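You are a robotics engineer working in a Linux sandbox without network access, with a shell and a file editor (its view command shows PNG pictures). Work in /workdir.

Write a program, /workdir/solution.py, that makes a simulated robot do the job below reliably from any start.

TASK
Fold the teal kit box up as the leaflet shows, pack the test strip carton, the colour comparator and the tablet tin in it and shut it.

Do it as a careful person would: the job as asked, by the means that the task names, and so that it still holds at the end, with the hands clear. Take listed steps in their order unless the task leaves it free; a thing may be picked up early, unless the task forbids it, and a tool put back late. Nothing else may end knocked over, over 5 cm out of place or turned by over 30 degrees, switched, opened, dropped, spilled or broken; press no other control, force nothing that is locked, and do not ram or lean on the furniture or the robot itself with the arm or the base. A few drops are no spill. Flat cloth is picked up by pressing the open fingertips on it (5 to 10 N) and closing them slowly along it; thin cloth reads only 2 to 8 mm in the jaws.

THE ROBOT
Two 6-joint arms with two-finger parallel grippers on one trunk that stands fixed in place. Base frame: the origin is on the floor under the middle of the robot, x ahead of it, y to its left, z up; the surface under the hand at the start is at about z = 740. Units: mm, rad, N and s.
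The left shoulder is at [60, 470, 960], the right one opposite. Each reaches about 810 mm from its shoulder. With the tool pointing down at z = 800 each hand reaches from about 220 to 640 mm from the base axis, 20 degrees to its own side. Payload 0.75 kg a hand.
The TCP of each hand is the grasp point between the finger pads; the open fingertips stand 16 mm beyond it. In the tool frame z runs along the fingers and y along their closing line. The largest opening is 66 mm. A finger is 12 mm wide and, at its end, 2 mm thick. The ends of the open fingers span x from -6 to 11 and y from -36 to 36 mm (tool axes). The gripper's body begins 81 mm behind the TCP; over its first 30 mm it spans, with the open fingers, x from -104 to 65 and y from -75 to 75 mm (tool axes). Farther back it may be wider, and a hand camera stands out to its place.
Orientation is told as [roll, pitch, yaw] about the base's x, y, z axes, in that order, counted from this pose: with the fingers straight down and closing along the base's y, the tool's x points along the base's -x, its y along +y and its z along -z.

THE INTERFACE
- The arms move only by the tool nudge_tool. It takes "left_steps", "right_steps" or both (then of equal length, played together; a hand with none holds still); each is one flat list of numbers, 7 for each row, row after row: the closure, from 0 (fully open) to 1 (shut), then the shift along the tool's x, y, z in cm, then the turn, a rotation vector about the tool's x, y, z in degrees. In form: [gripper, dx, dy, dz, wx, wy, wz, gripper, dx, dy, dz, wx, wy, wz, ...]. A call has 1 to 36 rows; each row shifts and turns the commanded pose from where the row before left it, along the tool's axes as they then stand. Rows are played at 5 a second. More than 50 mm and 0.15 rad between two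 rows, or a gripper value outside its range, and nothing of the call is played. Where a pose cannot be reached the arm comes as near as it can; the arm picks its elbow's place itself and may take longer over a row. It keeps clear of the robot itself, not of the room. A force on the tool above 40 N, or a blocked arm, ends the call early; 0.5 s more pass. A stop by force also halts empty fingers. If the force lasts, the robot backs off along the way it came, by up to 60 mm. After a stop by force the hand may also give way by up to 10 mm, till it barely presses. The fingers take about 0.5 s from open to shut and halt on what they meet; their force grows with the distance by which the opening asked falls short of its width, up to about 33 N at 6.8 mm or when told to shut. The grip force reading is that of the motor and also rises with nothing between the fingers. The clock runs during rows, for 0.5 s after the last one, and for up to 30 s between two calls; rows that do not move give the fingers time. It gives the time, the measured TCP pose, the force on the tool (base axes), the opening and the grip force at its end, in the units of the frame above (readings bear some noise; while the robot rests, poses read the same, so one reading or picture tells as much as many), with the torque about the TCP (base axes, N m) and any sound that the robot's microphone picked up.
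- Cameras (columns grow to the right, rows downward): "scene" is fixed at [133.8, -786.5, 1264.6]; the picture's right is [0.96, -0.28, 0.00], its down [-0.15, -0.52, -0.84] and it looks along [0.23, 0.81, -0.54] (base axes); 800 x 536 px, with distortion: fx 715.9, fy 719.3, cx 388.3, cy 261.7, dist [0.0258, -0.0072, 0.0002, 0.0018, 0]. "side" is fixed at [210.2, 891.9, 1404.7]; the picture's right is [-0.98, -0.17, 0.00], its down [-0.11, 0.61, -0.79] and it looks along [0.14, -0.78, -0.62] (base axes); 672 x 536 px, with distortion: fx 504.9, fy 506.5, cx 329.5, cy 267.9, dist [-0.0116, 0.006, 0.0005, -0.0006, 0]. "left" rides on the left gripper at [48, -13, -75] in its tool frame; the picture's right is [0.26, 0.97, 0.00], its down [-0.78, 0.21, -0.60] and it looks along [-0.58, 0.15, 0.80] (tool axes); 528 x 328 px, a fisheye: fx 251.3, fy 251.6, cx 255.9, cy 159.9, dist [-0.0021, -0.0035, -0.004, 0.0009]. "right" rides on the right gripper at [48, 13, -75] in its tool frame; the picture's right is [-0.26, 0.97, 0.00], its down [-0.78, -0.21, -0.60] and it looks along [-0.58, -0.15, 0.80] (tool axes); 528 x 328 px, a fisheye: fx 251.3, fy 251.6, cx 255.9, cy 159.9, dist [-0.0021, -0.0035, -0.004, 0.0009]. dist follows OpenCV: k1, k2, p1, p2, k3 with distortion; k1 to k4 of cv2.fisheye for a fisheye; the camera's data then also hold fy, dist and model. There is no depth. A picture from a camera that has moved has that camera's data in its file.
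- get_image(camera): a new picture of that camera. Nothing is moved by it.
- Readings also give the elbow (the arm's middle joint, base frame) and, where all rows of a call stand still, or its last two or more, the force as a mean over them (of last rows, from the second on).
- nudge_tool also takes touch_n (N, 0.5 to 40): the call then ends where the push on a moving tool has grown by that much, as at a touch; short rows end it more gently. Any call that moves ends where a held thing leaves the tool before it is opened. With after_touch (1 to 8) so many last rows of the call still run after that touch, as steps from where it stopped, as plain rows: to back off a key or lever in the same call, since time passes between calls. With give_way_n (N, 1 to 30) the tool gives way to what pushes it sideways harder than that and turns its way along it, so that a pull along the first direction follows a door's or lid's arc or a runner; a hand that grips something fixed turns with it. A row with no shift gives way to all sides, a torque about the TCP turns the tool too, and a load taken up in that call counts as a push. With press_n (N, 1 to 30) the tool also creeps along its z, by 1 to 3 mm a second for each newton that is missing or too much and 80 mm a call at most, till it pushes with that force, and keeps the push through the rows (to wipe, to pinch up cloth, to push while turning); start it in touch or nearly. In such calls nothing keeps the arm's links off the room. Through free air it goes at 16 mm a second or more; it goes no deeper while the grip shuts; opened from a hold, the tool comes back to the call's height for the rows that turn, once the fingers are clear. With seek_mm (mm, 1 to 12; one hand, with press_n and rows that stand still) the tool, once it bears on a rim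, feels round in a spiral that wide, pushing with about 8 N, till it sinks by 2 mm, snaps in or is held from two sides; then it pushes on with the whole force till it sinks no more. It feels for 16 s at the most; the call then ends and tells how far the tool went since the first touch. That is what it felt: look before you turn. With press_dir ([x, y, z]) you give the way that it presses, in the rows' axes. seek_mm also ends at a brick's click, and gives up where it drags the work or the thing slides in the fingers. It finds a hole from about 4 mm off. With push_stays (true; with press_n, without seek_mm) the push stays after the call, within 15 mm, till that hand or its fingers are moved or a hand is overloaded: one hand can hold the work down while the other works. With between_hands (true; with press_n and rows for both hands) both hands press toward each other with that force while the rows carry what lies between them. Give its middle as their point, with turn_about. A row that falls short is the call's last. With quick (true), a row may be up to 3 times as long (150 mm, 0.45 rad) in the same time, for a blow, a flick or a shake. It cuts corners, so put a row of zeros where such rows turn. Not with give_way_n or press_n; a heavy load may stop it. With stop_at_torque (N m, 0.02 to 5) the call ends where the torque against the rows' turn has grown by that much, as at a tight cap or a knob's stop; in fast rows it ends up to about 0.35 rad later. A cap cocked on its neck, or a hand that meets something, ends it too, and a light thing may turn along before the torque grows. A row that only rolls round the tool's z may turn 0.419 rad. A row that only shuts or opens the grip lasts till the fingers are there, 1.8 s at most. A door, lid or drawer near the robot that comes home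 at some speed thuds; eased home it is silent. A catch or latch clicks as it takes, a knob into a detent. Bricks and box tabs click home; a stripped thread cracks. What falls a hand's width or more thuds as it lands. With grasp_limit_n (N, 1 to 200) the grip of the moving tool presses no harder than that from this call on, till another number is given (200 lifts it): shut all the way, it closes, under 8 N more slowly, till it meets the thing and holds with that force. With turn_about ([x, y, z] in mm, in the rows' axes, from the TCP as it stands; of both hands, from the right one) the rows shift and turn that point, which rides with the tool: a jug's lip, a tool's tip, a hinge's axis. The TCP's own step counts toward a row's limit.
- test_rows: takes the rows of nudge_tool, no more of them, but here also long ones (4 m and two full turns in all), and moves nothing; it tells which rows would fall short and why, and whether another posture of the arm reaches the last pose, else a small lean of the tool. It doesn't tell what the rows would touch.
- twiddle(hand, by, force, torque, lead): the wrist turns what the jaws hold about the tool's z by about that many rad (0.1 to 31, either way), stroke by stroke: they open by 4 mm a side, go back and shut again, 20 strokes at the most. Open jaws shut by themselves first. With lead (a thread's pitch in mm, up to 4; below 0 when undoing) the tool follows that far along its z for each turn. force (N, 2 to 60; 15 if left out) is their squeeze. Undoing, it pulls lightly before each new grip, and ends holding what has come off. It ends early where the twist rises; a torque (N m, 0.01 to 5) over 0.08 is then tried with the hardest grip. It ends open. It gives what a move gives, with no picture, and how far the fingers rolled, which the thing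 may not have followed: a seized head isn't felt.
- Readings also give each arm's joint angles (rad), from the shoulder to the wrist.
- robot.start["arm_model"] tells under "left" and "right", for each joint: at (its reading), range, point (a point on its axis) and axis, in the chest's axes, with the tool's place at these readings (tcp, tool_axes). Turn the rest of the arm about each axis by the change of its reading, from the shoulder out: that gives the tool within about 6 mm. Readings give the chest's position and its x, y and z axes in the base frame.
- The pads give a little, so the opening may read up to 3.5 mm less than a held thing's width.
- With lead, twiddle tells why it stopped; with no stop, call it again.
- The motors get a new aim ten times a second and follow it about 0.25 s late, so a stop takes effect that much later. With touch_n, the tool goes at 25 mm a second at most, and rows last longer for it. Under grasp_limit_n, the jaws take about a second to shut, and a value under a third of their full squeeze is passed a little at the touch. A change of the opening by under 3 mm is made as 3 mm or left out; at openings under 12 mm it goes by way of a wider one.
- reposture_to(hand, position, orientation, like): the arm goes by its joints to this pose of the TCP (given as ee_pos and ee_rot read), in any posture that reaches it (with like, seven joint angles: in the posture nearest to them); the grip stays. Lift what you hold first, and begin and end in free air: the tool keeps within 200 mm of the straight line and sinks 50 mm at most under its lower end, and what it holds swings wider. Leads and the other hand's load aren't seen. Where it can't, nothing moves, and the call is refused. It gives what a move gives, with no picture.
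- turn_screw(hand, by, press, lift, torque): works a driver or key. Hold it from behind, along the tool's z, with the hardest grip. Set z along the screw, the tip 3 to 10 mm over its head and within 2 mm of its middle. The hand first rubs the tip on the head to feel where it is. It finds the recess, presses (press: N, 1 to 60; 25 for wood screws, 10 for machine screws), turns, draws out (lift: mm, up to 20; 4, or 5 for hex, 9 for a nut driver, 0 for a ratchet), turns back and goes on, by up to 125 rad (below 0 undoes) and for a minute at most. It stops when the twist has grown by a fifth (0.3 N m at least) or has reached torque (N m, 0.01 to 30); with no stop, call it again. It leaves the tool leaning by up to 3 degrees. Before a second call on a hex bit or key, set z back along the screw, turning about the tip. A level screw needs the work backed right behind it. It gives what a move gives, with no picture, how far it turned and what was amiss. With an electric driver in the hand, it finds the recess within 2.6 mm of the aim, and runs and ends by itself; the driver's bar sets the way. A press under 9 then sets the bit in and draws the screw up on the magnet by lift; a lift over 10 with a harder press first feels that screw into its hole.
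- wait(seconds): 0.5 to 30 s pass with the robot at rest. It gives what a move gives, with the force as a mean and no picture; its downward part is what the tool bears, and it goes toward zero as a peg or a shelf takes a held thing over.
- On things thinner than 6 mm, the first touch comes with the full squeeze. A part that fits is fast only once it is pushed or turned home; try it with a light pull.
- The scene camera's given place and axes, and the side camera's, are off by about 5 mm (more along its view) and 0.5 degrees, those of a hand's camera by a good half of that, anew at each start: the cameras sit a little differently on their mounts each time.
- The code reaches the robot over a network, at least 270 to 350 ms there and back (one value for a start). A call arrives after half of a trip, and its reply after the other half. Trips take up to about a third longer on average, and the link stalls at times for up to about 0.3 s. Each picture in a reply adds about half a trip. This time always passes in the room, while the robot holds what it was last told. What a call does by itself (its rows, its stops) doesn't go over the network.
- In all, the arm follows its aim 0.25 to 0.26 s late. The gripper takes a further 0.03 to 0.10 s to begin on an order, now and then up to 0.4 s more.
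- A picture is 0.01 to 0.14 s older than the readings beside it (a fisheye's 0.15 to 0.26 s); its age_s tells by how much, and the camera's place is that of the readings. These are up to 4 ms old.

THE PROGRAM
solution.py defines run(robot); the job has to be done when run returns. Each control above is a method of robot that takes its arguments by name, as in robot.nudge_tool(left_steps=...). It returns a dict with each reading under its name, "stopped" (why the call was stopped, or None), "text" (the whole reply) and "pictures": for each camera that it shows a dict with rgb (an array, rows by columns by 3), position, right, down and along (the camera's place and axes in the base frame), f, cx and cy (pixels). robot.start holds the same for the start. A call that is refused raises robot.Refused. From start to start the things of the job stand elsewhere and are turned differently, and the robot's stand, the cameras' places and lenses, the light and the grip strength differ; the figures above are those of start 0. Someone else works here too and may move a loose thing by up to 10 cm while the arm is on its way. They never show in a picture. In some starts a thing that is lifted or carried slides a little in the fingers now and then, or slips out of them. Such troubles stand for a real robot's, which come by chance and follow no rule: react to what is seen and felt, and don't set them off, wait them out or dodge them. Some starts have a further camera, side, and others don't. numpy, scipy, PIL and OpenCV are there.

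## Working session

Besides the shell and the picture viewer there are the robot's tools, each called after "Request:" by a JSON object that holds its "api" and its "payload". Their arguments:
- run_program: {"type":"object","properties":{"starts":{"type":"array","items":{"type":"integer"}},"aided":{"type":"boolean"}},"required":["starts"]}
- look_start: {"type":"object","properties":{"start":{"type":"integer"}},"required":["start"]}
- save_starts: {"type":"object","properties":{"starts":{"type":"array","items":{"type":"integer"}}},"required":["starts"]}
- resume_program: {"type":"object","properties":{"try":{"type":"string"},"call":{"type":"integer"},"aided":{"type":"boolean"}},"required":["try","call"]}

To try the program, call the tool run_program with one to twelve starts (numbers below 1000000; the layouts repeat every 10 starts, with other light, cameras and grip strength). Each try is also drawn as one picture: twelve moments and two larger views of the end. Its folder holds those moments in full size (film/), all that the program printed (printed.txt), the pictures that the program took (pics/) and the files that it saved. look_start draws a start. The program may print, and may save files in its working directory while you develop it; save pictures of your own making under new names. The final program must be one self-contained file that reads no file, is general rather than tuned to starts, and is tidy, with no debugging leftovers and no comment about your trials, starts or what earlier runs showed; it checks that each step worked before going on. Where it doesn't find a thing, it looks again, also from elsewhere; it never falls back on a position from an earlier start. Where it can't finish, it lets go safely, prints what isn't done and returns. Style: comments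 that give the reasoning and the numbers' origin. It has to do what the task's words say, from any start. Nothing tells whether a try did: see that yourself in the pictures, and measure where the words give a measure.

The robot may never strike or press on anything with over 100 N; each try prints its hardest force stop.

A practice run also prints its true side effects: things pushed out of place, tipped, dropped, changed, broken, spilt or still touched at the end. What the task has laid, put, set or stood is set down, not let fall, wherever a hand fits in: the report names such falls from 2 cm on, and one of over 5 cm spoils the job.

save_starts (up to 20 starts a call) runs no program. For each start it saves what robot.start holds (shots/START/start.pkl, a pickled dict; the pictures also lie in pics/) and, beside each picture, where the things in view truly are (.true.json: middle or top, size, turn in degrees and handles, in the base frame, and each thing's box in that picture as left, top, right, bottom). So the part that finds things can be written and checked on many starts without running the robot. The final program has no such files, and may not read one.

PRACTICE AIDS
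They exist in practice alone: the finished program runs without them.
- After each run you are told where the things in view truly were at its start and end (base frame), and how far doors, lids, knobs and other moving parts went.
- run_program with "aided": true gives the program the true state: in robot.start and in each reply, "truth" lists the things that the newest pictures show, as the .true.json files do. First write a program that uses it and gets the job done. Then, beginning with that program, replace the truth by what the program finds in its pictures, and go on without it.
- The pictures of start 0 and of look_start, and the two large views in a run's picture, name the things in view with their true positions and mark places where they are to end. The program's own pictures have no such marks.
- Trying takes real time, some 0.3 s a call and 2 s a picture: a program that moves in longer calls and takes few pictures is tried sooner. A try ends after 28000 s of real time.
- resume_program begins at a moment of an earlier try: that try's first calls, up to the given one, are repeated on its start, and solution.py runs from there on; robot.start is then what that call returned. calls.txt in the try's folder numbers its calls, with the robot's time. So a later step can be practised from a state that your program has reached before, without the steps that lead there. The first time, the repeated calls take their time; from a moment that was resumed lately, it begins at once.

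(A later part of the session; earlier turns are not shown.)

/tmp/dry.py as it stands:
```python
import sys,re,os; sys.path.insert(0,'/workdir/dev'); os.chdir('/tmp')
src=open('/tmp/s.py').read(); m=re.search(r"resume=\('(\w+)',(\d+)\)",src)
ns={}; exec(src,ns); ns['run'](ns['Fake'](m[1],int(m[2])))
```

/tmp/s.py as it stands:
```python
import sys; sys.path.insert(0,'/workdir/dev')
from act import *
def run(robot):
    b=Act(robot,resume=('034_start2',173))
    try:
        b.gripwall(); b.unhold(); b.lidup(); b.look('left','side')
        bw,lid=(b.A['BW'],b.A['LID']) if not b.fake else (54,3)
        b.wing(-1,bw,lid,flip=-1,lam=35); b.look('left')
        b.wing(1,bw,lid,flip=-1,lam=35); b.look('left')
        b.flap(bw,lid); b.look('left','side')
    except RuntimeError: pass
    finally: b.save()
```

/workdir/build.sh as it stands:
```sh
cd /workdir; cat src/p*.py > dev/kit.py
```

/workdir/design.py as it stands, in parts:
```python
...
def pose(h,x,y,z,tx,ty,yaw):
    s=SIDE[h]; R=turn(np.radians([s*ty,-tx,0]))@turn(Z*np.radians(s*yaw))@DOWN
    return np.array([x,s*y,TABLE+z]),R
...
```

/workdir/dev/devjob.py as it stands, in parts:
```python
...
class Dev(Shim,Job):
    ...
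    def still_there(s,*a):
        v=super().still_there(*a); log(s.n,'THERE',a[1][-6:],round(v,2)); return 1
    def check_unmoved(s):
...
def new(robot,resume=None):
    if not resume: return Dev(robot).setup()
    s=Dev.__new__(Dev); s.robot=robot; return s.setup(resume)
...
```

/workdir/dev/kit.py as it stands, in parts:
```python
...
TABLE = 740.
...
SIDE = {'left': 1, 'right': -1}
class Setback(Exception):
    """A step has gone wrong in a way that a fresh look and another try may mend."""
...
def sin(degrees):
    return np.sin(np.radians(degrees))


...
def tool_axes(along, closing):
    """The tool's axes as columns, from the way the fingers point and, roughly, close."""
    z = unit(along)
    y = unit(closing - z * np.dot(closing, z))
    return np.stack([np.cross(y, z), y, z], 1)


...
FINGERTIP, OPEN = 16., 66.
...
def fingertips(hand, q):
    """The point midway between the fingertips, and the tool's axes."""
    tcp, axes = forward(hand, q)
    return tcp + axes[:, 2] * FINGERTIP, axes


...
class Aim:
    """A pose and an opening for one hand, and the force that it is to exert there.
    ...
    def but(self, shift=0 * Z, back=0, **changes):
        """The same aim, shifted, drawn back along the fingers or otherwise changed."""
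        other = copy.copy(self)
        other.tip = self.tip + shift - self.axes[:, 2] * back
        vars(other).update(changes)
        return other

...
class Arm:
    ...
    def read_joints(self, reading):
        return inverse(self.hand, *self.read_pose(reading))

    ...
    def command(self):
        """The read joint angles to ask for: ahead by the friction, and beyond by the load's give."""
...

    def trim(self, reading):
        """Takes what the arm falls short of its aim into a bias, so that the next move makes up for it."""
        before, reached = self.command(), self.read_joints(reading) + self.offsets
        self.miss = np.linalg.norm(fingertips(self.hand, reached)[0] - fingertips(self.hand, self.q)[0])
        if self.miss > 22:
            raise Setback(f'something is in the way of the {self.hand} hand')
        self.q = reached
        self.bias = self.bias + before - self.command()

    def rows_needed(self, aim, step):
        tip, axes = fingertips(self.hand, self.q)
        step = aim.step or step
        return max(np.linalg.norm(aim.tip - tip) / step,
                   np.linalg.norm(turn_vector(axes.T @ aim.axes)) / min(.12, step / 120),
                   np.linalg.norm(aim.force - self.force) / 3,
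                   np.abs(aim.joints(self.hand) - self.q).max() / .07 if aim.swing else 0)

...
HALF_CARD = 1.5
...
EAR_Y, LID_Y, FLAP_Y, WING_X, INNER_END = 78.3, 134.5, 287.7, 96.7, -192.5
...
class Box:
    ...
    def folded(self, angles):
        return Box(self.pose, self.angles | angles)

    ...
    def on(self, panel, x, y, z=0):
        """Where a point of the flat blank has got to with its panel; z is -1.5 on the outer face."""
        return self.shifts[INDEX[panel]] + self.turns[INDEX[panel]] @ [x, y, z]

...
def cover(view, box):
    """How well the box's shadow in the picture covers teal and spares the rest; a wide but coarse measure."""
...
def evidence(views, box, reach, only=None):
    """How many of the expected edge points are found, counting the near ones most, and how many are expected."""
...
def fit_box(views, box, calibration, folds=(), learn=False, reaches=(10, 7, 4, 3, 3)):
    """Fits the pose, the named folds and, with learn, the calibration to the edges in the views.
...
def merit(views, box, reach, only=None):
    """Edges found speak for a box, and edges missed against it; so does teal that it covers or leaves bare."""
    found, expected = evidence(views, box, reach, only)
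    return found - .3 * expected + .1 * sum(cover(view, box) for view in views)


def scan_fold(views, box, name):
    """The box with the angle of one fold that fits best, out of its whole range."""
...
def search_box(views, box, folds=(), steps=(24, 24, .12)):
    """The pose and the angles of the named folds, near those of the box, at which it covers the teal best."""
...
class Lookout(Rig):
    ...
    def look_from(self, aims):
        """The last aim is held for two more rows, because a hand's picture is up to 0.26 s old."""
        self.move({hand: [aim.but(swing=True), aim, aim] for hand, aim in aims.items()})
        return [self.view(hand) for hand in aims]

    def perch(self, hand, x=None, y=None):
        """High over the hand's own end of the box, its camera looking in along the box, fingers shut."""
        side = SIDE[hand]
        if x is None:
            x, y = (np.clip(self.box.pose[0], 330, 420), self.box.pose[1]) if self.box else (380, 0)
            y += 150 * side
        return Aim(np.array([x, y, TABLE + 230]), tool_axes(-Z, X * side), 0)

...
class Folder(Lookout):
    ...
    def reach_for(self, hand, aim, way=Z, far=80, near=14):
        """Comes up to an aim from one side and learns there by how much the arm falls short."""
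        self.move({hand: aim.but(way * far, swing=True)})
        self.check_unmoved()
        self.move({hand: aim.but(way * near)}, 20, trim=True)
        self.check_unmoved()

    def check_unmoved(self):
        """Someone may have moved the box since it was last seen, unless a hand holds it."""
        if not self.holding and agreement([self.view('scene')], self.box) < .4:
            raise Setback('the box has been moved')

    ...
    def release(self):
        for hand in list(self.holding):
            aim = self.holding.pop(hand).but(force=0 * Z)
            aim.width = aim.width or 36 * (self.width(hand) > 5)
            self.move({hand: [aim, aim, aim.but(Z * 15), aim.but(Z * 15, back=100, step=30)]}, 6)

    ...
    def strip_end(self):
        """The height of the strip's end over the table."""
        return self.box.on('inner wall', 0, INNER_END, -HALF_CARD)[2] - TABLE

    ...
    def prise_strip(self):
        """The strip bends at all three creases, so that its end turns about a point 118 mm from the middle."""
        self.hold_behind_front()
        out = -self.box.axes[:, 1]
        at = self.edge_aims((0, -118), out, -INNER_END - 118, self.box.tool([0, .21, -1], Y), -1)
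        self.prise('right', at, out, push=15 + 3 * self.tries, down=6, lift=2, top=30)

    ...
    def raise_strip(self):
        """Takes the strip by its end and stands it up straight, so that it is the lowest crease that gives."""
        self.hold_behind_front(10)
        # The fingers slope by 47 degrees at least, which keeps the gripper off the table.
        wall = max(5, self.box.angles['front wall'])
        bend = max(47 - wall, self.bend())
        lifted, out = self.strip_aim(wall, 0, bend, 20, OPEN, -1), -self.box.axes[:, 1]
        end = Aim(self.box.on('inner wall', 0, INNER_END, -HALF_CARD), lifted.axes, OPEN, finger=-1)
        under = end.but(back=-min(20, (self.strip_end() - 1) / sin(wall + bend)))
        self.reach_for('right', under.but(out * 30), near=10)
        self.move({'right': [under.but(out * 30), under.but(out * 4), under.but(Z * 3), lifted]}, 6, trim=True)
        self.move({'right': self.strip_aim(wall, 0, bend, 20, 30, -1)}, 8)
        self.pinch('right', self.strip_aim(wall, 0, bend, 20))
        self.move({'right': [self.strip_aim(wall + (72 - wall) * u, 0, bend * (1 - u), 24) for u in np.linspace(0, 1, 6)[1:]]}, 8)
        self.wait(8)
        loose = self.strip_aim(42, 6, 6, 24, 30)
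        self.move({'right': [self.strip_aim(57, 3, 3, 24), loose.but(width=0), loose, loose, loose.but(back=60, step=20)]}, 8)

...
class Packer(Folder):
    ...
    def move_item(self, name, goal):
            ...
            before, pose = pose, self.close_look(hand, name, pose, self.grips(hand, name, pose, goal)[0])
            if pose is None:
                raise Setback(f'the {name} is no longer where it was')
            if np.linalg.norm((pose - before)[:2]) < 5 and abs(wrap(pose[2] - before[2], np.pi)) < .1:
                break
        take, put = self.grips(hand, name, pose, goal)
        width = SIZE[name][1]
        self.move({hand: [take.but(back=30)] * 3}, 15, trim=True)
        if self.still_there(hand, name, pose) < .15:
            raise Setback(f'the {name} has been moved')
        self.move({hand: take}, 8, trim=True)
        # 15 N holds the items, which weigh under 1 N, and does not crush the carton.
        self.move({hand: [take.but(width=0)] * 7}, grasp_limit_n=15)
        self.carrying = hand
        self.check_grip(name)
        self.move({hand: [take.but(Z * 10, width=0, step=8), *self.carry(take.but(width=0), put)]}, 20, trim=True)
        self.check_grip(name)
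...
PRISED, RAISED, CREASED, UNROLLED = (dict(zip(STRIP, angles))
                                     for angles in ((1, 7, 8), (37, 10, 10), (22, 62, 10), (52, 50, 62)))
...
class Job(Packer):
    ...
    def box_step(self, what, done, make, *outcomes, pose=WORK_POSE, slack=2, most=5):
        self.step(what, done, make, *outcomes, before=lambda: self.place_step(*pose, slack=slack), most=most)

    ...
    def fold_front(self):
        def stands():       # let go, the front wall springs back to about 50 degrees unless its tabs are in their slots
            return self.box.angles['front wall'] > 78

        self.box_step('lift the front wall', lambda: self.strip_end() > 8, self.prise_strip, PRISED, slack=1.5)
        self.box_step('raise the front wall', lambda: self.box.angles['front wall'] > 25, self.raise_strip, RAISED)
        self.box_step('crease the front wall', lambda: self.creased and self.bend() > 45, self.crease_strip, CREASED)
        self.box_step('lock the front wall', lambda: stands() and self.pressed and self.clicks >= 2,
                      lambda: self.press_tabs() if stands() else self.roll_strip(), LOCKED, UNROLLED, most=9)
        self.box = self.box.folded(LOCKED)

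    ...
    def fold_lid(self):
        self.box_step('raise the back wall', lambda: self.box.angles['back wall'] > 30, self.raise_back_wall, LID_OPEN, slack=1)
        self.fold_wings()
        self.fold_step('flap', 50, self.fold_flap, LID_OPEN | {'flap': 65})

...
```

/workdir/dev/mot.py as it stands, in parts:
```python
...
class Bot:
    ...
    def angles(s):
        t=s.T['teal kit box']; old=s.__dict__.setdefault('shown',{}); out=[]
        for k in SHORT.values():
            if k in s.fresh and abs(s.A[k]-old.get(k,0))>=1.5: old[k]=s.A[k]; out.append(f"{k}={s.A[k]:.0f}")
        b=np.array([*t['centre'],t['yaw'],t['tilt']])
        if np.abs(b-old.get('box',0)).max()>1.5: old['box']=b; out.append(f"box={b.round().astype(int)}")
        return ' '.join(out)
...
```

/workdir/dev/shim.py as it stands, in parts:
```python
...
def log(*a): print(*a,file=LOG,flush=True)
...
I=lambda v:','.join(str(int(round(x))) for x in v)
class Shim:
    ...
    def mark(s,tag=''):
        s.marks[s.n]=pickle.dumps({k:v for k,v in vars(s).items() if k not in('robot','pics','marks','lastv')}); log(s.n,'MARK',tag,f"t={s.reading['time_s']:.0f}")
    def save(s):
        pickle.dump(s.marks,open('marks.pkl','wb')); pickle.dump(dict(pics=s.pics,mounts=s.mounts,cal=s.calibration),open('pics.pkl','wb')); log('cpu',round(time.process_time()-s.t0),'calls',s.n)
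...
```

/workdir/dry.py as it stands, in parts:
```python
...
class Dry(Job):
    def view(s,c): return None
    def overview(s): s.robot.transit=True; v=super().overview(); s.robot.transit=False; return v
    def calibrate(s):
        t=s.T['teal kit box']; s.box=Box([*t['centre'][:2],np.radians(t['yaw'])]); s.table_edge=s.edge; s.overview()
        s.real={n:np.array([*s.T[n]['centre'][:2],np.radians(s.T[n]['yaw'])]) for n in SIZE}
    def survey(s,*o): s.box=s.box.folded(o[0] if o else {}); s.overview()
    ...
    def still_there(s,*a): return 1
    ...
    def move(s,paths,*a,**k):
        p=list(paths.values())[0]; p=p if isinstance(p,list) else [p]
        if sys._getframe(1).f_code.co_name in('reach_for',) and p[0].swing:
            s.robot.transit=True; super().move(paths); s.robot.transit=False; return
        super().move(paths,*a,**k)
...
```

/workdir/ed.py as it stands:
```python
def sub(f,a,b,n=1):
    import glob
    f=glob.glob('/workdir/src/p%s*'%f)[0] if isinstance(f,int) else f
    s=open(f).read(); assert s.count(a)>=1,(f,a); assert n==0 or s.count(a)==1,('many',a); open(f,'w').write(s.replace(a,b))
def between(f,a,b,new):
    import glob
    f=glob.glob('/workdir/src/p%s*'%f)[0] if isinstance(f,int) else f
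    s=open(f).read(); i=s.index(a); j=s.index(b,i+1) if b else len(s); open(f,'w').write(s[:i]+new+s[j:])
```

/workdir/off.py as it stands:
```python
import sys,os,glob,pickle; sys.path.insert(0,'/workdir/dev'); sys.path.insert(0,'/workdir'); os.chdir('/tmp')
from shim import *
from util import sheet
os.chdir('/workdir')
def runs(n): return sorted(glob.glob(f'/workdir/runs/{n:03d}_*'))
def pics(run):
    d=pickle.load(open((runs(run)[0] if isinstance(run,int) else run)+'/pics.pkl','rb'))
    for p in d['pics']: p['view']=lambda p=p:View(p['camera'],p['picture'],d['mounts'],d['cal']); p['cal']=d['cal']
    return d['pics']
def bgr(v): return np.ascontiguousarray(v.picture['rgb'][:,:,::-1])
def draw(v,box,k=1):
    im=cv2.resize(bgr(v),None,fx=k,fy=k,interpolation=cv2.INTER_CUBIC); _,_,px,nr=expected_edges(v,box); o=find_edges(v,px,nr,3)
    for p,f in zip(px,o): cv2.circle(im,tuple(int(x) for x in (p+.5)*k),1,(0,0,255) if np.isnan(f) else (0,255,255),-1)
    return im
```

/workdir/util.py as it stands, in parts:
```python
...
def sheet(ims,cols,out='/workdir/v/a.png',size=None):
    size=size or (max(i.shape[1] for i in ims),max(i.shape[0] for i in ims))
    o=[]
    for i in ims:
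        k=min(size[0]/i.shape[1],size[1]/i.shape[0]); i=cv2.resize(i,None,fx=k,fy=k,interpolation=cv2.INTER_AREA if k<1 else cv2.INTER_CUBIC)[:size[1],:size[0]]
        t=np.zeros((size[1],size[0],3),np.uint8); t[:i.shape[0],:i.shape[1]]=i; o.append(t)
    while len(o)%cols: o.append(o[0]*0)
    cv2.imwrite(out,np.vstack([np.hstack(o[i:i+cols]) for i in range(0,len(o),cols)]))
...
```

Request:
{"api": "run_program", "payload": {"starts": [10,11,15,18], "aided": true}}

```text
start 10: the program ran to its end; ended at 1493 s after 533 calls; force stops 1, the hardest at 40 N; side effects: none; picture: runs/054_start10/film.png
truly, at the start (base frame, mm): teal kit box middle [334.0, 2.0, 741.0], turned -17.0 degrees; test strip carton middle [312.0, -346.0, 750.0], turned 74.0 degrees; teal kit box inside top [334.0, 4.0, 743.0], turned -17.0 degrees; colour comparator middle [425.0, 517.0, 751.0], turned 155.0 degrees; tablet tin middle [423.0, -353.0, 750.0], turned -89.0 degrees; teal kit box wall top middle [293.0, -130.0, 741.0], turned to -0.0 degrees (shut 90.0, open 0.0); teal kit box inner wall middle [284.0, -158.0, 741.0], turned to -0.0 degrees (shut 90.0, open 0.0); teal kit box front wall middle [302.0, -101.0, 741.0], turned to -0.0 degrees (shut 90.0, open 0.0); teal kit box right front ear middle [424.0, -138.0, 741.0], turned to -0.0 degrees (shut 90.0, open 0.0); teal kit box left front ear middle [180.0, -63.0, 741.0], turned to -0.0 degrees (shut 90.0, open 0.0); teal kit box left back ear middle [243.0, 143.0, 741.0], turned to 0.0 degrees (shut 90.0, open 0.0); teal kit box left side middle [211.0, 40.0, 741.0], turned to 0.0 degrees (shut 90.0, open 0.0); teal kit box back wall middle [365.0, 106.0, 741.0], turned to -0.0 degrees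 (shut 90.0, open 0.0); teal kit box right side middle [456.0, -35.0, 741.0], turned to 0.0 degrees (shut 90.0, open 0.0); teal kit box left lid wing middle [284.0, 242.0, 741.0], turned to 0.0 degrees (shut 90.0, open 0.0); teal kit box lid middle [395.0, 204.0, 741.0], turned to 0.0 degrees (shut 90.0, open 0.0)
truly, at the end (base frame, mm): teal kit box middle [359.0, -8.0, 741.0], turned -5.0 degrees; test strip carton middle [385.0, -37.0, 753.0], turned -5.0 degrees; teal kit box inside top [359.0, -6.0, 743.0], turned -5.0 degrees; colour comparator middle [395.0, 19.0, 754.0], turned 175.0 degrees; tablet tin middle [307.0, -2.0, 753.0], turned -87.0 degrees; teal kit box wall top middle [351.0, -86.0, 794.0], turned to 90.8 degrees (shut 90.0, open 0.0); teal kit box lid flap middle [352.0, -78.0, 773.0], turned to 86.4 degrees (shut 90.0, open 0.0); teal kit box front wall middle [351.0, -89.0, 768.0], turned to 89.5 degrees (shut 90.0, open 0.0); teal kit box inner wall middle [352.0, -83.0, 768.0], turned to 89.6 degrees (shut 90.0, open 0.0); teal kit box back wall middle [367.0, 75.0, 768.0], turned to 87.6 degrees (shut 90.0, open 0.0); teal kit box right front ear middle [423.0, -93.0, 768.0], turned to 89.6 degrees (shut 90.0, open 0.0); teal kit box left back ear middle [294.0, 77.0, 768.0], turned to 89.4 degrees (shut 90.0, open 0.0); teal kit box left front ear middle [279.0, -79.0, 768.0], turned to 89.6 degrees (shut 90.0, open 0.0); teal kit box lid middle [359.0, -1.0, 795.0], turned to 92.1 degrees (shut 90.0, open 0.0); teal kit box right back ear middle [438.0, 64.0, 768.0], turned to 89.4 degrees (shut 90.0, open 0.0); teal kit box right lid wing middle [456.0, -13.0, 774.0], turned to 88.0 degrees (shut 90.0, open 0.0)
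truly, parts that move: teal kit box wall top turns from 90 (shut) to 0 (open) degrees: -0 at the start, -0 to 106.1 on the way, 90.8 at the end; teal kit box inner wall turns from 90 (shut) to 0 (open) degrees: -0 at the start, -0.2 to 109.3 on the way, 89.6 at the end; teal kit box front wall turns from 90 (shut) to 0 (open) degrees: -0 at the start, -0 to 90.4 on the way, 89.5 at the end; teal kit box right front ear turns from 90 (shut) to 0 (open) degrees: -0 at the start, -1.1 to 149.2 on the way, 89.6 at the end; teal kit box left front ear turns from 90 (shut) to 0 (open) degrees: -0 at the start, -4.7 to 147.3 on the way, 89.6 at the end; teal kit box left back ear turns from 90 (shut) to 0 (open) degrees: 0 at the start, -4.6 to 146.6 on the way, 89.4 at the end; teal kit box left side turns from 90 (shut) to 0 (open) degrees: 0 at the start, 0 to 136.9 on the way, 89.3 at the end; teal kit box back wall turns from 90 (shut) to 0 (open) degrees: -0 at the start, -0.1 to 90.5 on the way, 87.6 at the end

start 11: the program ran to its end; ended at 1459 s after 530 calls; force stops 0; side effects: none; picture: runs/054_start11/film.png
truly, at the start (base frame, mm): teal kit box middle [410.0, -64.0, 741.0], turned 30.0 degrees; test strip carton middle [358.0, -438.0, 750.0], turned 83.0 degrees; teal kit box inside top [409.0, -62.0, 743.0], turned 30.0 degrees; colour comparator middle [447.0, 292.0, 751.0], turned -91.0 degrees; tablet tin middle [485.0, -324.0, 750.0], turned 111.0 degrees; teal kit box back wall middle [355.0, 30.0, 741.0], turned to -0.0 degrees (shut 90.0, open 0.0); teal kit box lid middle [303.0, 119.0, 741.0], turned to -0.0 degrees (shut 90.0, open 0.0); teal kit box right back ear middle [466.0, 94.0, 741.0], turned to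 0.0 degrees (shut 90.0, open 0.0); teal kit box right lid wing middle [402.0, 181.0, 741.0], turned to 0.0 degrees (shut 90.0, open 0.0); teal kit box left back ear middle [245.0, -36.0, 741.0], turned to 0.0 degrees (shut 90.0, open 0.0); teal kit box left front ear middle [354.0, -221.0, 741.0], turned to -0.0 degrees (shut 90.0, open 0.0); teal kit box left lid wing middle [200.0, 62.0, 741.0], turned to 0.0 degrees (shut 90.0, open 0.0); teal kit box inner wall middle [495.0, -208.0, 741.0], turned to -0.0 degrees (shut 90.0, open 0.0); teal kit box lid flap middle [253.0, 203.0, 741.0], turned to 0.0 degrees (shut 90.0, open 0.0); teal kit box right side middle [520.0, 1.0, 741.0], turned to 0.0 degrees (shut 90.0, open 0.0); teal kit box wall top middle [480.0, -183.0, 741.0], turned to -0.0 degrees (shut 90.0, open 0.0)
truly, at the end (base frame, mm): teal kit box middle [373.0, -4.0, 741.0], turned -5.0 degrees; test strip carton middle [405.0, -30.0, 753.0], turned -5.0 degrees; teal kit box inside top [373.0, -3.0, 743.0], turned -5.0 degrees; colour comparator middle [410.0, 25.0, 754.0], turned -5.0 degrees; tablet tin middle [322.0, 0.0, 753.0], turned 111.0 degrees; teal kit box wall top middle [366.0, -82.0, 794.0], turned to 91.5 degrees (shut 90.0, open 0.0); teal kit box lid flap middle [367.0, -74.0, 773.0], turned to 87.0 degrees (shut 90.0, open 0.0); teal kit box front wall middle [366.0, -86.0, 768.0], turned to 89.5 degrees (shut 90.0, open 0.0); teal kit box inner wall middle [366.0, -79.0, 768.0], turned to 88.3 degrees (shut 90.0, open 0.0); teal kit box back wall middle [380.0, 78.0, 768.0], turned to 87.6 degrees (shut 90.0, open 0.0); teal kit box left back ear middle [307.0, 80.0, 768.0], turned to 89.5 degrees (shut 90.0, open 0.0); teal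 kit box left front ear middle [294.0, -76.0, 768.0], turned to 89.6 degrees (shut 90.0, open 0.0); teal kit box lid middle [373.0, 3.0, 795.0], turned to 92.1 degrees (shut 90.0, open 0.0); teal kit box right back ear middle [451.0, 68.0, 768.0], turned to 89.5 degrees (shut 90.0, open 0.0); teal kit box right lid wing middle [470.0, -9.0, 774.0], turned to 88.0 degrees (shut 90.0, open 0.0); teal kit box left lid wing middle [276.0, 8.0, 774.0], turned to 88.0 degrees (shut 90.0, open 0.0)
truly, parts that move: teal kit box back wall turns from 90 (shut) to 0 (open) degrees: -0 at the start, -0 to 90.5 on the way, 87.6 at the end; teal kit box lid turns from 90 (shut) to 0 (open) degrees: -0 at the start, -8 to 92.1 on the way, 92.1 at the end; teal kit box right back ear turns from 90 (shut) to 0 (open) degrees: 0 at the start, -0.4 to 149.4 on the way, 89.5 at the end; teal kit box right lid wing turns from 90 (shut) to 0 (open) degrees: 0 at the start, 0 to 144.7 on the way, 88 at the end; teal kit box left back ear turns from 90 (shut) to 0 (open) degrees: 0 at the start, -5.3 to 146.1 on the way, 89.5 at the end; teal kit box left front ear turns from 90 (shut) to 0 (open) degrees: -0 at the start, -5.3 to 146.9 on the way, 89.6 at the end; teal kit box left lid wing turns from 90 (shut) to 0 (open) degrees: 0 at the start, -0.2 to 146.4 on the way, 88 at the end; teal kit box inner wall turns from 90 (shut) to 0 (open) degrees: -0 at the start, -0 to 109.1 on the way, 88.3 at the end

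start 15: the program ran to its end; ended at 1554 s after 550 calls; force stops 0; side effects: none; picture: runs/054_start15/film.png
truly, at the start (base frame, mm): teal kit box middle [428.0, 2.0, 741.0], turned 22.0 degrees; test strip carton middle [418.0, -370.0, 750.0], turned 155.0 degrees; teal kit box inside top [428.0, 4.0, 743.0], turned 22.0 degrees; colour comparator middle [411.0, 429.0, 751.0], turned 11.0 degrees; tablet tin middle [570.0, -250.0, 750.0], turned 2.0 degrees; teal kit box back wall middle [387.0, 102.0, 741.0], turned to -0.0 degrees (shut 90.0, open 0.0); teal kit box lid middle [348.0, 197.0, 741.0], turned to -0.0 degrees (shut 90.0, open 0.0); teal kit box left back ear middle [269.0, 53.0, 741.0], turned to 0.0 degrees (shut 90.0, open 0.0); teal kit box left lid wing middle [238.0, 156.0, 741.0], turned to 0.0 degrees (shut 90.0, open 0.0); teal kit box left front ear middle [351.0, -146.0, 741.0], turned to -0.0 degrees (shut 90.0, open 0.0); teal kit box lid flap middle [311.0, 289.0, 741.0], turned to 0.0 degrees (shut 90.0, open 0.0); teal kit box left side middle [310.0, -47.0, 741.0], turned to 0.0 degrees (shut 90.0, open 0.0); teal kit box right lid wing middle [456.0, 245.0, 741.0], turned to 0.0 degrees (shut 90.0, open 0.0); teal kit box right back ear middle [506.0, 150.0, 741.0], turned to 0.0 degrees (shut 90.0, open 0.0); teal kit box front wall middle [470.0, -98.0, 741.0], turned to -0.0 degrees (shut 90.0, open 0.0); teal kit box wall top middle [481.0, -126.0, 741.0], turned to -0.0 degrees (shut 90.0, open 0.0)
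truly, at the end (base frame, mm): teal kit box middle [370.0, -6.0, 741.0], turned -6.0 degrees; test strip carton middle [404.0, -36.0, 753.0], turned 175.0 degrees; teal kit box inside top [370.0, -4.0, 743.0], turned -6.0 degrees; colour comparator middle [403.0, 23.0, 754.0], turned -6.0 degrees; tablet tin middle [318.0, -1.0, 753.0], turned 1.0 degrees; teal kit box wall top middle [362.0, -84.0, 794.0], turned to 90.7 degrees (shut 90.0, open 0.0); teal kit box lid flap middle [363.0, -76.0, 773.0], turned to 86.4 degrees (shut 90.0, open 0.0); teal kit box front wall middle [362.0, -87.0, 768.0], turned to 89.5 degrees (shut 90.0, open 0.0); teal kit box back wall middle [378.0, 76.0, 768.0], turned to 87.6 degrees (shut 90.0, open 0.0); teal kit box inner wall middle [362.0, -81.0, 768.0], turned to 89.8 degrees (shut 90.0, open 0.0); teal kit box right front ear middle [434.0, -91.0, 768.0], turned to 89.6 degrees (shut 90.0, open 0.0); teal kit box left back ear middle [305.0, 79.0, 768.0], turned to 89.5 degrees (shut 90.0, open 0.0); teal kit box lid middle [370.0, 1.0, 795.0], turned to 92.1 degrees (shut 90.0, open 0.0); teal kit box left front ear middle [290.0, -77.0, 768.0], turned to 89.6 degrees (shut 90.0, open 0.0); teal kit box right back ear middle [450.0, 65.0, 768.0], turned to 89.5 degrees (shut 90.0, open 0.0); teal kit box left lid wing middle [273.0, 7.0, 774.0], turned to 88.5 degrees (shut 90.0, open 0.0)
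truly, parts that move: teal kit box back wall turns from 90 (shut) to 0 (open) degrees: -0 at the start, -0.4 to 90.5 on the way, 87.6 at the end; teal kit box lid turns from 90 (shut) to 0 (open) degrees: -0 at the start, -9.8 to 92.1 on the way, 92.1 at the end; teal kit box left back ear turns from 90 (shut) to 0 (open) degrees: 0 at the start, -1.6 to 146.1 on the way, 89.5 at the end; teal kit box left lid wing turns from 90 (shut) to 0 (open) degrees: 0 at the start, 0 to 148.6 on the way, 88.5 at the end; teal kit box left front ear turns from 90 (shut) to 0 (open) degrees: -0 at the start, -1.6 to 147.3 on the way, 89.6 at the end; teal kit box lid flap turns from 90 (shut) to 0 (open) degrees: 0 at the start, -24.5 to 108.1 on the way, 86.4 at the end; teal kit box left side turns from 90 (shut) to 0 (open) degrees: 0 at the start, 0 to 135.1 on the way, 89.3 at the end; teal kit box right lid wing turns from 90 (shut) to 0 (open) degrees: 0 at the start, 0 to 149.3 on the way, 88.5 at the end

start 18: the program ran to its end; ended at 986 s after 347 calls; force stops 5, the hardest at 53 N; side effects: none; picture: runs/054_start18/film.png
truly, at the start (base frame, mm): teal kit box middle [429.0, -91.0, 741.0], turned -1.0 degrees; test strip carton middle [409.0, -470.0, 750.0], turned -64.0 degrees; teal kit box inside top [429.0, -89.0, 743.0], turned -1.0 degrees; colour comparator middle [606.0, 281.0, 751.0], turned 107.0 degrees; tablet tin middle [365.0, -339.0, 750.0], turned 180.0 degrees; teal kit box left back ear middle [304.0, 20.0, 741.0], turned to 0.0 degrees (shut 90.0, open 0.0); teal kit box back wall middle [432.0, 18.0, 741.0], turned to -0.0 degrees (shut 90.0, open 0.0); teal kit box inner wall middle [426.0, -258.0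, 741.0], turned to -0.0 degrees (shut 90.0, open 0.0); teal kit box wall top middle [426.0, -229.0, 741.0], turned to -0.0 degrees (shut 90.0, open 0.0); teal kit box left front ear middle [299.0, -195.0, 741.0], turned to -0.0 degrees (shut 90.0, open 0.0); teal kit box left side middle [301.0, -88.0, 741.0], turned to 0.0 degrees (shut 90.0, open 0.0); teal kit box front wall middle [427.0, -199.0, 741.0], turned to -0.0 degrees (shut 90.0, open 0.0); teal kit box left lid wing middle [317.0, 126.0, 741.0], turned to 0.0 degrees (shut 90.0, open 0.0); teal kit box lid middle [434.0, 121.0, 741.0], turned to 0.0 degrees (shut 90.0, open 0.0); teal kit box right back ear middle [560.0, 14.0, 741.0], turned to 0.0 degrees (shut 90.0, open 0.0); teal kit box lid flap middle [436.0, 219.0, 741.0], turned to 0.0 degrees (shut 90.0, open 0.0)
truly, at the end (base frame, mm): teal kit box middle [350.0, 0.0, 741.0], turned -7.0 degrees; test strip carton middle [409.0, -470.0, 750.0], turned -64.0 degrees; teal kit box inside top [350.0, 1.0, 743.0], turned -7.0 degrees; colour comparator middle [507.0, 445.0, 751.0], turned 180.0 degrees; tablet tin middle [365.0, -339.0, 750.0], turned 180.0 degrees; teal kit box right front ear middle [416.0, -89.0, 773.0], turned to 88.0 degrees (shut 90.0, open 0.0); teal kit box left back ear middle [283.0, 90.0, 773.0], turned to 85.2 degrees (shut 90.0, open 0.0); teal kit box inner wall middle [328.0, -165.0, 750.0], turned to 11.3 degrees (shut 90.0, open 0.0); teal kit box right back ear middle [437.0, 68.0, 773.0], turned to 88.6 degrees (shut 90.0, open 0.0); teal kit box wall top middle [332.0, -137.0, 742.0], turned to 5.5 degrees (shut 90.0, open 0.0); teal kit box left front ear middle [263.0, -69.0, 773.0], turned to 87.0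 degrees (shut 90.0, open 0.0); teal kit box front wall middle [336.0, -108.0, 742.0], turned to 0.0 degrees (shut 90.0, open 0.0); teal kit box back wall middle [364.0, 107.0, 741.0], turned to 0.0 degrees (shut 90.0, open 0.0); teal kit box lid middle [377.0, 209.0, 741.0], turned to -0.0 degrees (shut 90.0, open 0.0); teal kit box left lid wing middle [261.0, 228.0, 742.0], turned to 0.4 degrees (shut 90.0, open 0.0); teal kit box right side middle [455.0, -14.0, 768.0], turned to 79.4 degrees (shut 90.0, open 0.0)
truly, parts that move: teal kit box left back ear turns from 90 (shut) to 0 (open) degrees: 0 at the start, -2.7 to 144.4 on the way, 85.2 at the end; teal kit box back wall turns from 90 (shut) to 0 (open) degrees: -0 at the start, -0 to 0.5 on the way, 0 at the end; teal kit box inner wall turns from 90 (shut) to 0 (open) degrees: -0 at the start, -0 to 30.5 on the way, 11.3 at the end; teal kit box wall top turns from 90 (shut) to 0 (open) degrees: -0 at the start, -0 to 18.8 on the way, 5.5 at the end; teal kit box left front ear turns from 90 (shut) to 0 (open) degrees: -0 at the start, -2.7 to 147.5 on the way, 87 at the end; teal kit box left side turns from 90 (shut) to 0 (open) degrees: 0 at the start, 0 to 135.8 on the way, 80 at the end; teal kit box front wall turns from 90 (shut) to 0 (open) degrees: -0 at the start, -0.1 to 0.1 on the way, 0 at the end; teal kit box left lid wing turns from 90 (shut) to 0 (open) degrees: 0 at the start, 0 to 0.4 on the way, 0.4 at the end
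```

```bash
cd /workdir; python3 s.py
```

```text
== 054_start10 cal box 337,5,-17 gauge [3.4 3.5 0.4] edge 186.0 agree 0.8 | LS26 | LS81 | RS22 | RS80 | FW1 WT9 IW5 
  254 STOP stopped in row 8 (right hand): the force on the tool passed its limit at 40 N (the readings are from
  254 LET GO Setback(stopped in row 8 (right hand): the force on the tool passed its limit at 40 N (the readings are from
  | FW0 WT9 IW4 | FW37 WT7 IW3 
  RETRIED raise the front wall 2
  | FW20 WT62 IW4 | LS89 RS89 FW90 WT80 IW99 | LS89 RS89 FW90 WT89 IW90 | BW39 | BW40 LW87 FL-10 | BW39 RW88 FL-10 
  409 survey 370,14,-7 err 1,0,0 BW=37/37 LID=0/-0 FL=8/62
  418 LET GO Setback(the card is not between the fingers)
  | BW41 FL62 
  RETRIED fold the flap 2
  | carton 0.99 
  452 close arator -2,6,0
  | arator 0.97 | et tin 0.68 | BW88 FL86 | END WT=91 IW=90 FW=90 RFE=90 LFE=90 LBE=89 LS=89 BW=88 RS=89 LW=88 LID=92 RW=88 RBE=89 FL=86 clicks 2 | cpu 39 calls 533
== 054_start11 cal box 407,-66,30 gauge [-2.8 -2. 0.5] edge 248.0 agree 0.82 | arator 0.99 | LS29 | LS81 | RS18 | RS79 | FW1 WT11 IW5 | FW33 WT9 IW4 | FW18 WT64 IW6 | LS89 RS89 FW90 WT80 IW99 | LS89 RS89 FW90 WT90 IW89 | BW39 | BW40 LW87 FL-9 | BW38 RW86 FL-9 | BW34 FL64 | carton 0.95 | arator 0.95 | et tin 0.57 
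  530 survey 371,-6,-5 err 1,0,0 BW=99/88 LID=80/92 FL=112/87
  | END BW=88 LID=92 RBE=90 RW=88 LBE=90 LFE=90 LW=88 IW=88 FL=87 RS=90 WT=92 FW=90 LS=90 RFE=90 clicks 2 | cpu 36 calls 530
== 054_start15 cal box 430,1,22 gauge [ 2.4 -1. 0.2] edge 254.0 agree 0.85 
  52 close et tin -3,-2,0
  | et tin 0.52 
  64 close et tin -4,-2,0
  | LS22 | LS80 | RS17 | RS79 | FW0 WT7 IW11 | FW35 WT6 IW9 | FW19 WT60 IW11 | LS89 RS89 FW90 WT80 IW99 | LS89 RS89 FW90 WT88 IW91 | BW38 | BW39 LW88 FL-10 | BW40 LW89 FL-11 
  RETRIED fold the near wing 2
  | BW37 RW89 FL-11 | BW34 FL63 | carton 0.98 | arator 0.94 | et tin 0.61 | BW88 FL86 | END BW=88 LID=92 LBE=90 LW=88 LFE=90 FL=86 LS=89 RW=88 RBE=90 FW=90 WT=91 IW=90 RS=89 RFE=90 clicks 2 | cpu 38 calls 550
== 054_start18 cal box 431,-89,-1 gauge [2.2 2.2 0. ] edge 252.0 agree 0.9 | arator 0.98 | LS20 | LS80 | RS17 | RS80 | FW0 WT5 IW11 
  277 STOP stopped in row 7 (right hand): the force on the tool passed its limit at 49 N (the readings are from
  277 LET GO Setback(stopped in row 7 (right hand): the force on the tool passed its limit at 49 N (the readings are from
  | FW0 WT6 IW11 
  291 STOP stopped in row 6 (right hand): the force on the tool passed its limit at 44 N (the readings are from
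  291 LET GO Setback(stopped in row 6 (right hand): the force on the tool passed its limit at 44 N (the readings are from
  297 survey 353,2,-7 err -1,0,0 FW=7/0 WT=-5/6 IW=9/11
  305 STOP stopped in row 7 (right hand): the force on the tool passed its limit at 53 N (the readings are from
  305 LET GO Setback(stopped in row 7 (right hand): the force on the tool passed its limit at 53 N (the readings are from
  | FW0 WT6 IW11 
  327 STOP stopped in row 8 (right hand): the force on the tool passed its limit at 45 N (the readings are from
  327 LET GO Setback(stopped in row 8 (right hand): the force on the tool passed its limit at 45 N (the readings are from
  | FW0 WT6 IW11 
  341 STOP stopped in row 7 (right hand): the force on the tool passed its limit at 48 N (the readings are from
  341 LET GO Setback(stopped in row 7 (right hand): the force on the tool passed its limit at 48 N (the readings are from
  | FW0 WT6 IW11 
  FAILED Unfinished(could not raise the front wall)
  347 LET GO Unfinished(could not raise the front wall)
  | END LBE=85 BW=0 IW=11 WT=6 LFE=87 LS=80 FW=0 LW=0 LID=-0 RBE=89 FL=0 RW=0 RFE=88 RS=79 clicks 0 | cpu 22 calls 347
```

```bash
cd /workdir; sed -n 268,279p runs/054_start18/calls.txt; grep -E "^(26|27)[0-9] " runs/054_start18/log.txt | cut -c1-200; grep -E "^(24|25)[0-9] " runs/054_start10/log.txt | cut -c1-200;  sed -n 245,255p runs/054_start10/calls.txt; ls runs/054_start18/film runs/054_start18/pics | tail -32 | tr '\n' ' '; grep MARK runs/054_start18/log.txt
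```

```text
268 764.3 s get_image
269 764.8 s get_image
270 773.9 s nudge_tool
271 774.1 s get_image
272 776.0 s nudge_tool
273 776.3 s get_image
274 779.3 s nudge_tool
275 784.5 s nudge_tool
276 786.1 s nudge_tool
277 788.1 s nudge_tool
278 792.0 s nudge_tool
279 795.6 s nudge_tool
269 survey 368,1,-6 err -1,0,0 FW=4/0 WT=3/5 IW=6/11
277   STOP stopped in row 7 (right hand): the force on the tool passed its limit at 49 N (the readings are from
277 LET GO Setback('stopped in row 7 (right hand): the force on the tool passed its limit at 49 N (the readings are from 
246 survey 367,2,-7 err 1,0,0 FW=5/1 WT=-7/9 IW=14/5
254   STOP stopped in row 8 (right hand): the force on the tool passed its limit at 40 N (the readings are from
254 LET GO Setback('stopped in row 8 (right hand): the force on the tool passed its limit at 40 N (the readings are from 
245 717.2 s get_image
246 717.6 s get_image
247 726.4 s nudge_tool
248 726.7 s get_image
249 728.5 s nudge_tool
250 728.8 s get_image
251 731.8 s nudge_tool
252 736.6 s nudge_tool
253 738.2 s nudge_tool
254 740.5 s nudge_tool
255 744.2 s nudge_tool
343_right.json 343_right.png 344_scene.json 344_scene.png 346_scene.json 346_scene.png 350_left.json 350_left.png 351_right.json 351_right.png 352_scene.json 352_scene.png 354_scene.json 354_scene.png 356_scene.json 356_scene.png 364_left.json 364_left.png 365_right.json 365_right.png 366_scene.json 366_scene.png 368_scene.json 368_scene.png 370_scene.json 370_scene.png 378_left.json 378_left.png 379_right.json 379_right.png 380_scene.json 380_scene.png 29 MARK calibrate t=66
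71 MARK clear_table t=135
167 MARK fold_sides t=443
252 MARK fold_ears t=715
```

```bash
cd /workdir; cat > t1.py <<'E'
from off import *
ims=[]
for run,n in (('054_start10',409),):
    P=pics('/workdir/runs/'+run); ps=[p for p in P if n-3<p['n']<=n]; A=ps[-1]['A']; V=[p['view']() for p in ps]
    b=fit_box(V,Box(ps[0]['box'][0],{k:a for k,a in A.items()}),ps[0]['cal'])[0]
    for a in (0,8,30,50,56,62,68):
        c=b.folded({'flap':a}); print(run,a,round(merit(V,c,6,[INDEX['flap']])),round(merit(V,c,3)),[(round(evidence([v],c,6,[INDEX['flap']])[0]),evidence([v],c,6,[INDEX['flap']])[1],int(cover(v,c))) for v in V])
    ims=[draw(V[0],b,1),draw(V[2],b,1)]
    old=Box(*ps[0]['box']); F=['back wall','lid','flap']
    for g in (old.folded(LID_OPEN|{'flap':65}),old):
        c=search_box(V,g,F); print(I(c.pose),[round(c.angles[k]) for k in F]); c=fit_box(V,c,ps[0]['cal'])[0]
        for k in F: c=scan_fold(V,c,k)
        print(I(c.pose),[round(c.angles[k]) for k in F]); c=fit_box(V,c,ps[0]['cal'],F)[0];print(I(c.pose),[round(c.angles[k]) for k in F],merit(V,c,3))
sheet(ims,2)
E
python3 t1.py
```

```text
054_start10 0 662 912 [(0, 3, 2824), (5, 5, 642), (32, 36, 2916)]
054_start10 8 663 919 [(0, 4, 2820), (5, 5, 642), (35, 36, 2909)]
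054_start10 30 649 884 [(0, 7, 2809), (3, 5, 638), (27, 35, 2875)]
054_start10 50 651 895 [(1, 11, 2807), (3, 4, 638), (29, 34, 2881)]
054_start10 56 658 909 [(3, 11, 2814), (4, 4, 640), (32, 34, 2891)]
054_start10 62 664 921 [(4, 11, 2824), (4, 4, 642), (34, 34, 2902)]
054_start10 68 662 914 [(0, 6, 2832), (4, 5, 642), (33, 34, 2916)]
371,14,0 [35, 0, 69]
370,13,0 [35, 2, 62]
371,14,0 [37, 0, 62] 909.1554561990397
371,17,0 [41, -8, 8]
371,14,0 [42, -8, 9]
370,14,0 [37, 0, 8] 910.1252417425502
```

View /workdir/v/a.png

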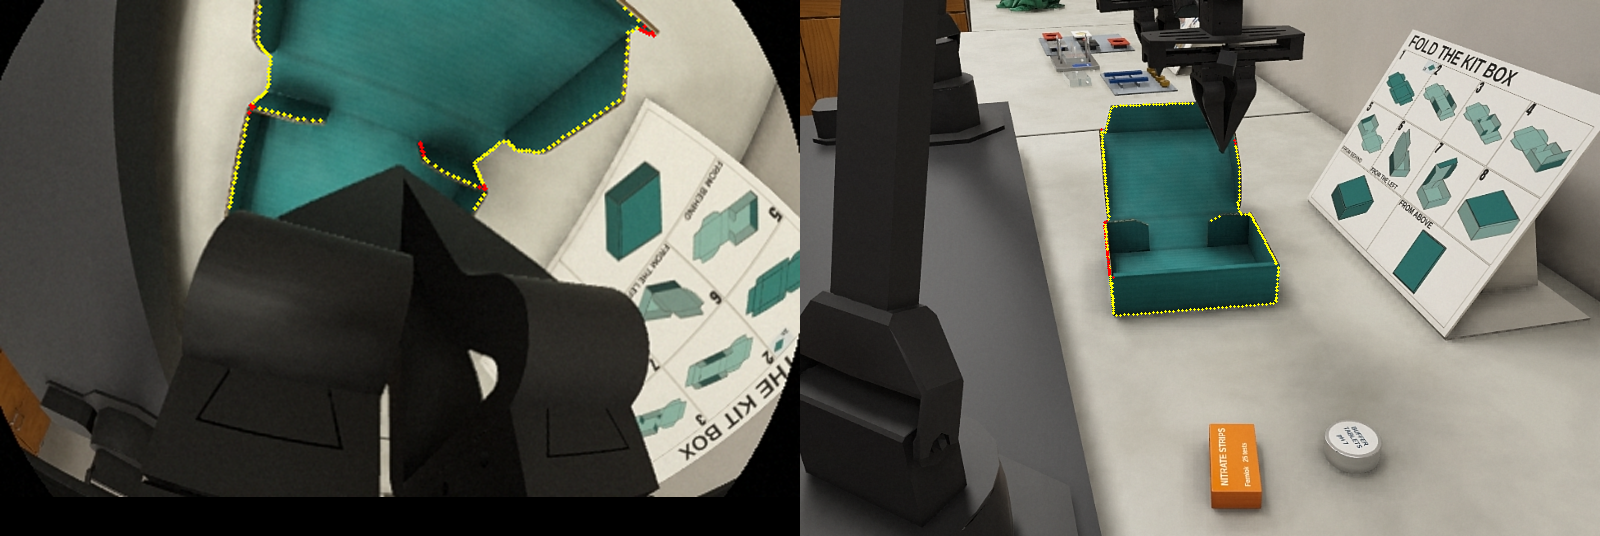

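```bash
cd /workdir; python3 - <<'E'
from ed import *
between(4,'    def perch(','    def calibrate(',
'''    def perch(self, hand, x, y):
        """High over the table, fingers shut, the camera looking down and in toward the middle."""
        return Aim(np.array([x, y, TABLE + 230]), tool_axes(-Z, X * SIDE[hand]), 0)

    def overview(self):
        """Pictures from over both ends of the box and of the scene. A raised lid is also viewed from farther out."""
        x, y = np.clip(self.box.pose[:2], (330, -120), (420, 120)) if self.box else (380, 0)
        views = []
        for distance in (260, 150) if self.box and self.box.angles['back wall'] > 20 else (150,):
            views += self.look_from({hand: self.perch(hand, x, y + distance * side) for hand, side in SIDE.items()})
        return views + [self.view('scene')]

''')
sub(5,"""        end = Aim(self.box.on('inner wall', 0, INNER_END, -HALF_CARD), lifted.axes, OPEN, finger=-1)
        under = end.but(back=-min(20, (self.strip_end() - 1) / sin(wall + bend)))
        self.reach_for('right', under.but(out * 30), near=10)
        self.move({'right': [under.but(out * 30), under.but(out * 4), under.but(Z * 3), lifted]}, 6, trim=True)
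""","""        end = Aim(self.box.on('inner wall', 0, INNER_END, -HALF_CARD), lifted.axes, OPEN, finger=-1)
        height = max(4.5, self.strip_end() - 20 * sin(wall + bend))
        under = end.but(back=(height - self.strip_end()) / sin(wall + bend))
        # So sloping a finger would dig in if it were pushed along the table. It feels for it, and keeps over it.
        under = under.but(Z * self.feel_table('right', under.but(out * 25 - Z * height)))
        self.move({'right': [under.but(out * 25 + Z * 10), under.but(out * 20)]}, 5, trim=True)
        self.move({'right': [under.but(out * 4), under.but(Z * 3), lifted]}, 6, trim=True)
""")
sub(5,"""    def check_unmoved(self):""","""    def feel_table(self, hand, aim):
        \"\"\"How much higher than the aim, which is meant to touch the table, the hand finds it.\"\"\"
        self.reach_for(hand, aim, near=12)
        self.move({hand: [aim, aim.but(force=-4 * Z)]}, 4)
        return (self.arms[hand].reached(self.reading) - aim.tip)[2]

    def check_unmoved(self):""")
between(1,"    def trim(self, reading):","    def rows_needed(",
'''    def reached(self, reading):
        return fingertips(self.hand, self.read_joints(reading) + self.offsets)[0]

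    def trim(self, reading):
        """Takes what the arm falls short of its aim into a bias, so that the next move makes up for it.

        In free air that is 14 mm at the most.
        """
        self.miss = np.linalg.norm(self.reached(reading) - fingertips(self.hand, self.q)[0])
        if self.miss > 22:
            raise Setback(f'something is in the way of the {self.hand} hand')
        before = self.command()
        self.q = self.read_joints(reading) + self.offsets
        self.bias = self.bias + before - self.command()

''')
sub(7,"self.box_step('lift the front wall', lambda: self.strip_end() > 8,","self.box_step('lift the front wall', lambda: self.strip_end() > 10 - self.tries,")
sub(6,"""        if self.still_there(hand, name, pose) < .15:""","""        if self.still_there(hand, name, pose) < .3:""")
sub('/workdir/dev/devjob.py',"log(s.n,'THERE',a[1][-6:],round(v,2)); return 1","log(s.n,'THERE',a[1][-6:],round(v,2)); return v")
E
sh build.sh; python3 dry.py 0 2>&1 | grep -v "release\|easel" | tail -30
cat > solution.py <<E
import sys; sys.path.insert(0,'/workdir/dev')
from devjob import *
def run(robot):
    s=new(robot,('054_start18',252)); s.verbose=0; s.tries=0
    try:
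        s.prise_strip(); s.release(); s.survey(PRISED); s.mark(); s.verbose=2
        s.raise_strip(); s.verbose=0; s.release(); s.survey(RAISED)
        s.fold_front(); s.fold_lid()
    except (Setback,Unfinished) as e: log(e)
    finally: s.save()
E
```

```text
prise:976 lr gap=16.71 [0]
prise:977 r gap=12.58 [0]
fold_ear:1032 r body=4.99 [0]
reach_for:903 l card=13.86 [0]
```

Request:
{"api": "resume_program", "payload": {"try": "054_start18", "call": 252, "aided": true}}

```text
start 18: the program ran to its end; ended at 1239 s after 181 calls; force stops 0; side effects: none; picture: runs/055_start18/film.png
truly, at the start (base frame, mm): teal kit box middle [429.0, -91.0, 741.0], turned -1.0 degrees; test strip carton middle [409.0, -470.0, 750.0], turned -64.0 degrees; teal kit box inside top [429.0, -89.0, 743.0], turned -1.0 degrees; colour comparator middle [606.0, 281.0, 751.0], turned 107.0 degrees; tablet tin middle [365.0, -339.0, 750.0], turned 180.0 degrees; teal kit box left back ear middle [304.0, 20.0, 741.0], turned to 0.0 degrees (shut 90.0, open 0.0); teal kit box back wall middle [432.0, 18.0, 741.0], turned to -0.0 degrees (shut 90.0, open 0.0); teal kit box inner wall middle [426.0, -258.0, 741.0], turned to -0.0 degrees (shut 90.0, open 0.0); teal kit box wall top middle [426.0, -229.0, 741.0], turned to -0.0 degrees (shut 90.0, open 0.0); teal kit box left front ear middle [299.0, -195.0, 741.0], turned to -0.0 degrees (shut 90.0, open 0.0); teal kit box left side middle [301.0, -88.0, 741.0], turned to 0.0 degrees (shut 90.0, open 0.0); teal kit box front wall middle [427.0, -199.0, 741.0], turned to -0.0 degrees (shut 90.0, open 0.0); teal kit box left lid wing middle [317.0, 126.0, 741.0], turned to 0.0 degrees (shut 90.0,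 open 0.0); teal kit box lid middle [434.0, 121.0, 741.0], turned to 0.0 degrees (shut 90.0, open 0.0); teal kit box right back ear middle [560.0, 14.0, 741.0], turned to 0.0 degrees (shut 90.0, open 0.0); teal kit box lid flap middle [436.0, 219.0, 741.0], turned to 0.0 degrees (shut 90.0, open 0.0)
truly, at the end (base frame, mm): teal kit box middle [374.0, 5.0, 741.0], turned -7.0 degrees; test strip carton middle [409.0, -470.0, 750.0], turned -64.0 degrees; colour comparator middle [507.0, 445.0, 751.0], turned 180.0 degrees; tablet tin middle [365.0, -339.0, 750.0], turned 180.0 degrees; teal kit box lid flap middle [403.0, 253.0, 879.0], turned to 63.0 degrees (shut 90.0, open 0.0); teal kit box left lid wing middle [297.0, 196.0, 833.0], turned to 86.2 degrees (shut 90.0, open 0.0); teal kit box lid middle [396.0, 193.0, 814.0], turned to -0.1 degrees (shut 90.0, open 0.0); teal kit box right lid wing middle [493.0, 173.0, 833.0], turned to 84.5 degrees (shut 90.0, open 0.0); teal kit box wall top middle [365.0, -73.0, 795.0], turned to 87.4 degrees (shut 90.0, open 0.0); teal kit box front wall middle [364.0, -76.0, 768.0], turned to 89.5 degrees (shut 90.0, open 0.0); teal kit box inner wall middle [365.0, -69.0, 769.0], turned to 91.8 degrees (shut 90.0, open 0.0); teal kit box back wall middle [386.0, 108.0, 756.0], turned to 34.2 degrees (shut 90.0, open 0.0); teal kit box right front ear middle [437.0, -81.0, 768.0], turned to 89.6 degrees (shut 90.0, open 0.0); teal kit box left back ear middle [311.0, 94.0, 768.0], turned to 85.4 degrees (shut 90.0, open 0.0); teal kit box left front ear middle [293.0, -64.0, 768.0], turned to 89.6 degrees (shut 90.0, open 0.0); teal kit box right back ear middle [455.0, 75.0, 768.0], turned to 88.7 degrees (shut 90.0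, open 0.0)
truly, parts that move: teal kit box left back ear turns from 90 (shut) to 0 (open) degrees: 0 at the start, -2.7 to 144.4 on the way, 85.4 at the end; teal kit box back wall turns from 90 (shut) to 0 (open) degrees: -0 at the start, -1.6 to 87.9 on the way, 34.2 at the end; teal kit box inner wall turns from 90 (shut) to 0 (open) degrees: -0 at the start, -0.2 to 109.1 on the way, 91.8 at the end; teal kit box wall top turns from 90 (shut) to 0 (open) degrees: -0 at the start, -0.1 to 103.7 on the way, 87.4 at the end; teal kit box left front ear turns from 90 (shut) to 0 (open) degrees: -0 at the start, -2.7 to 147.5 on the way, 89.6 at the end; teal kit box left side turns from 90 (shut) to 0 (open) degrees: 0 at the start, 0 to 135.8 on the way, 89.1 at the end; teal kit box front wall turns from 90 (shut) to 0 (open) degrees: -0 at the start, -0.1 to 90.4 on the way, 89.5 at the end; teal kit box left lid wing turns from 90 (shut) to 0 (open) degrees: 0 at the start, -0.3 to 145.4 on the way, 86.2 at the end
```

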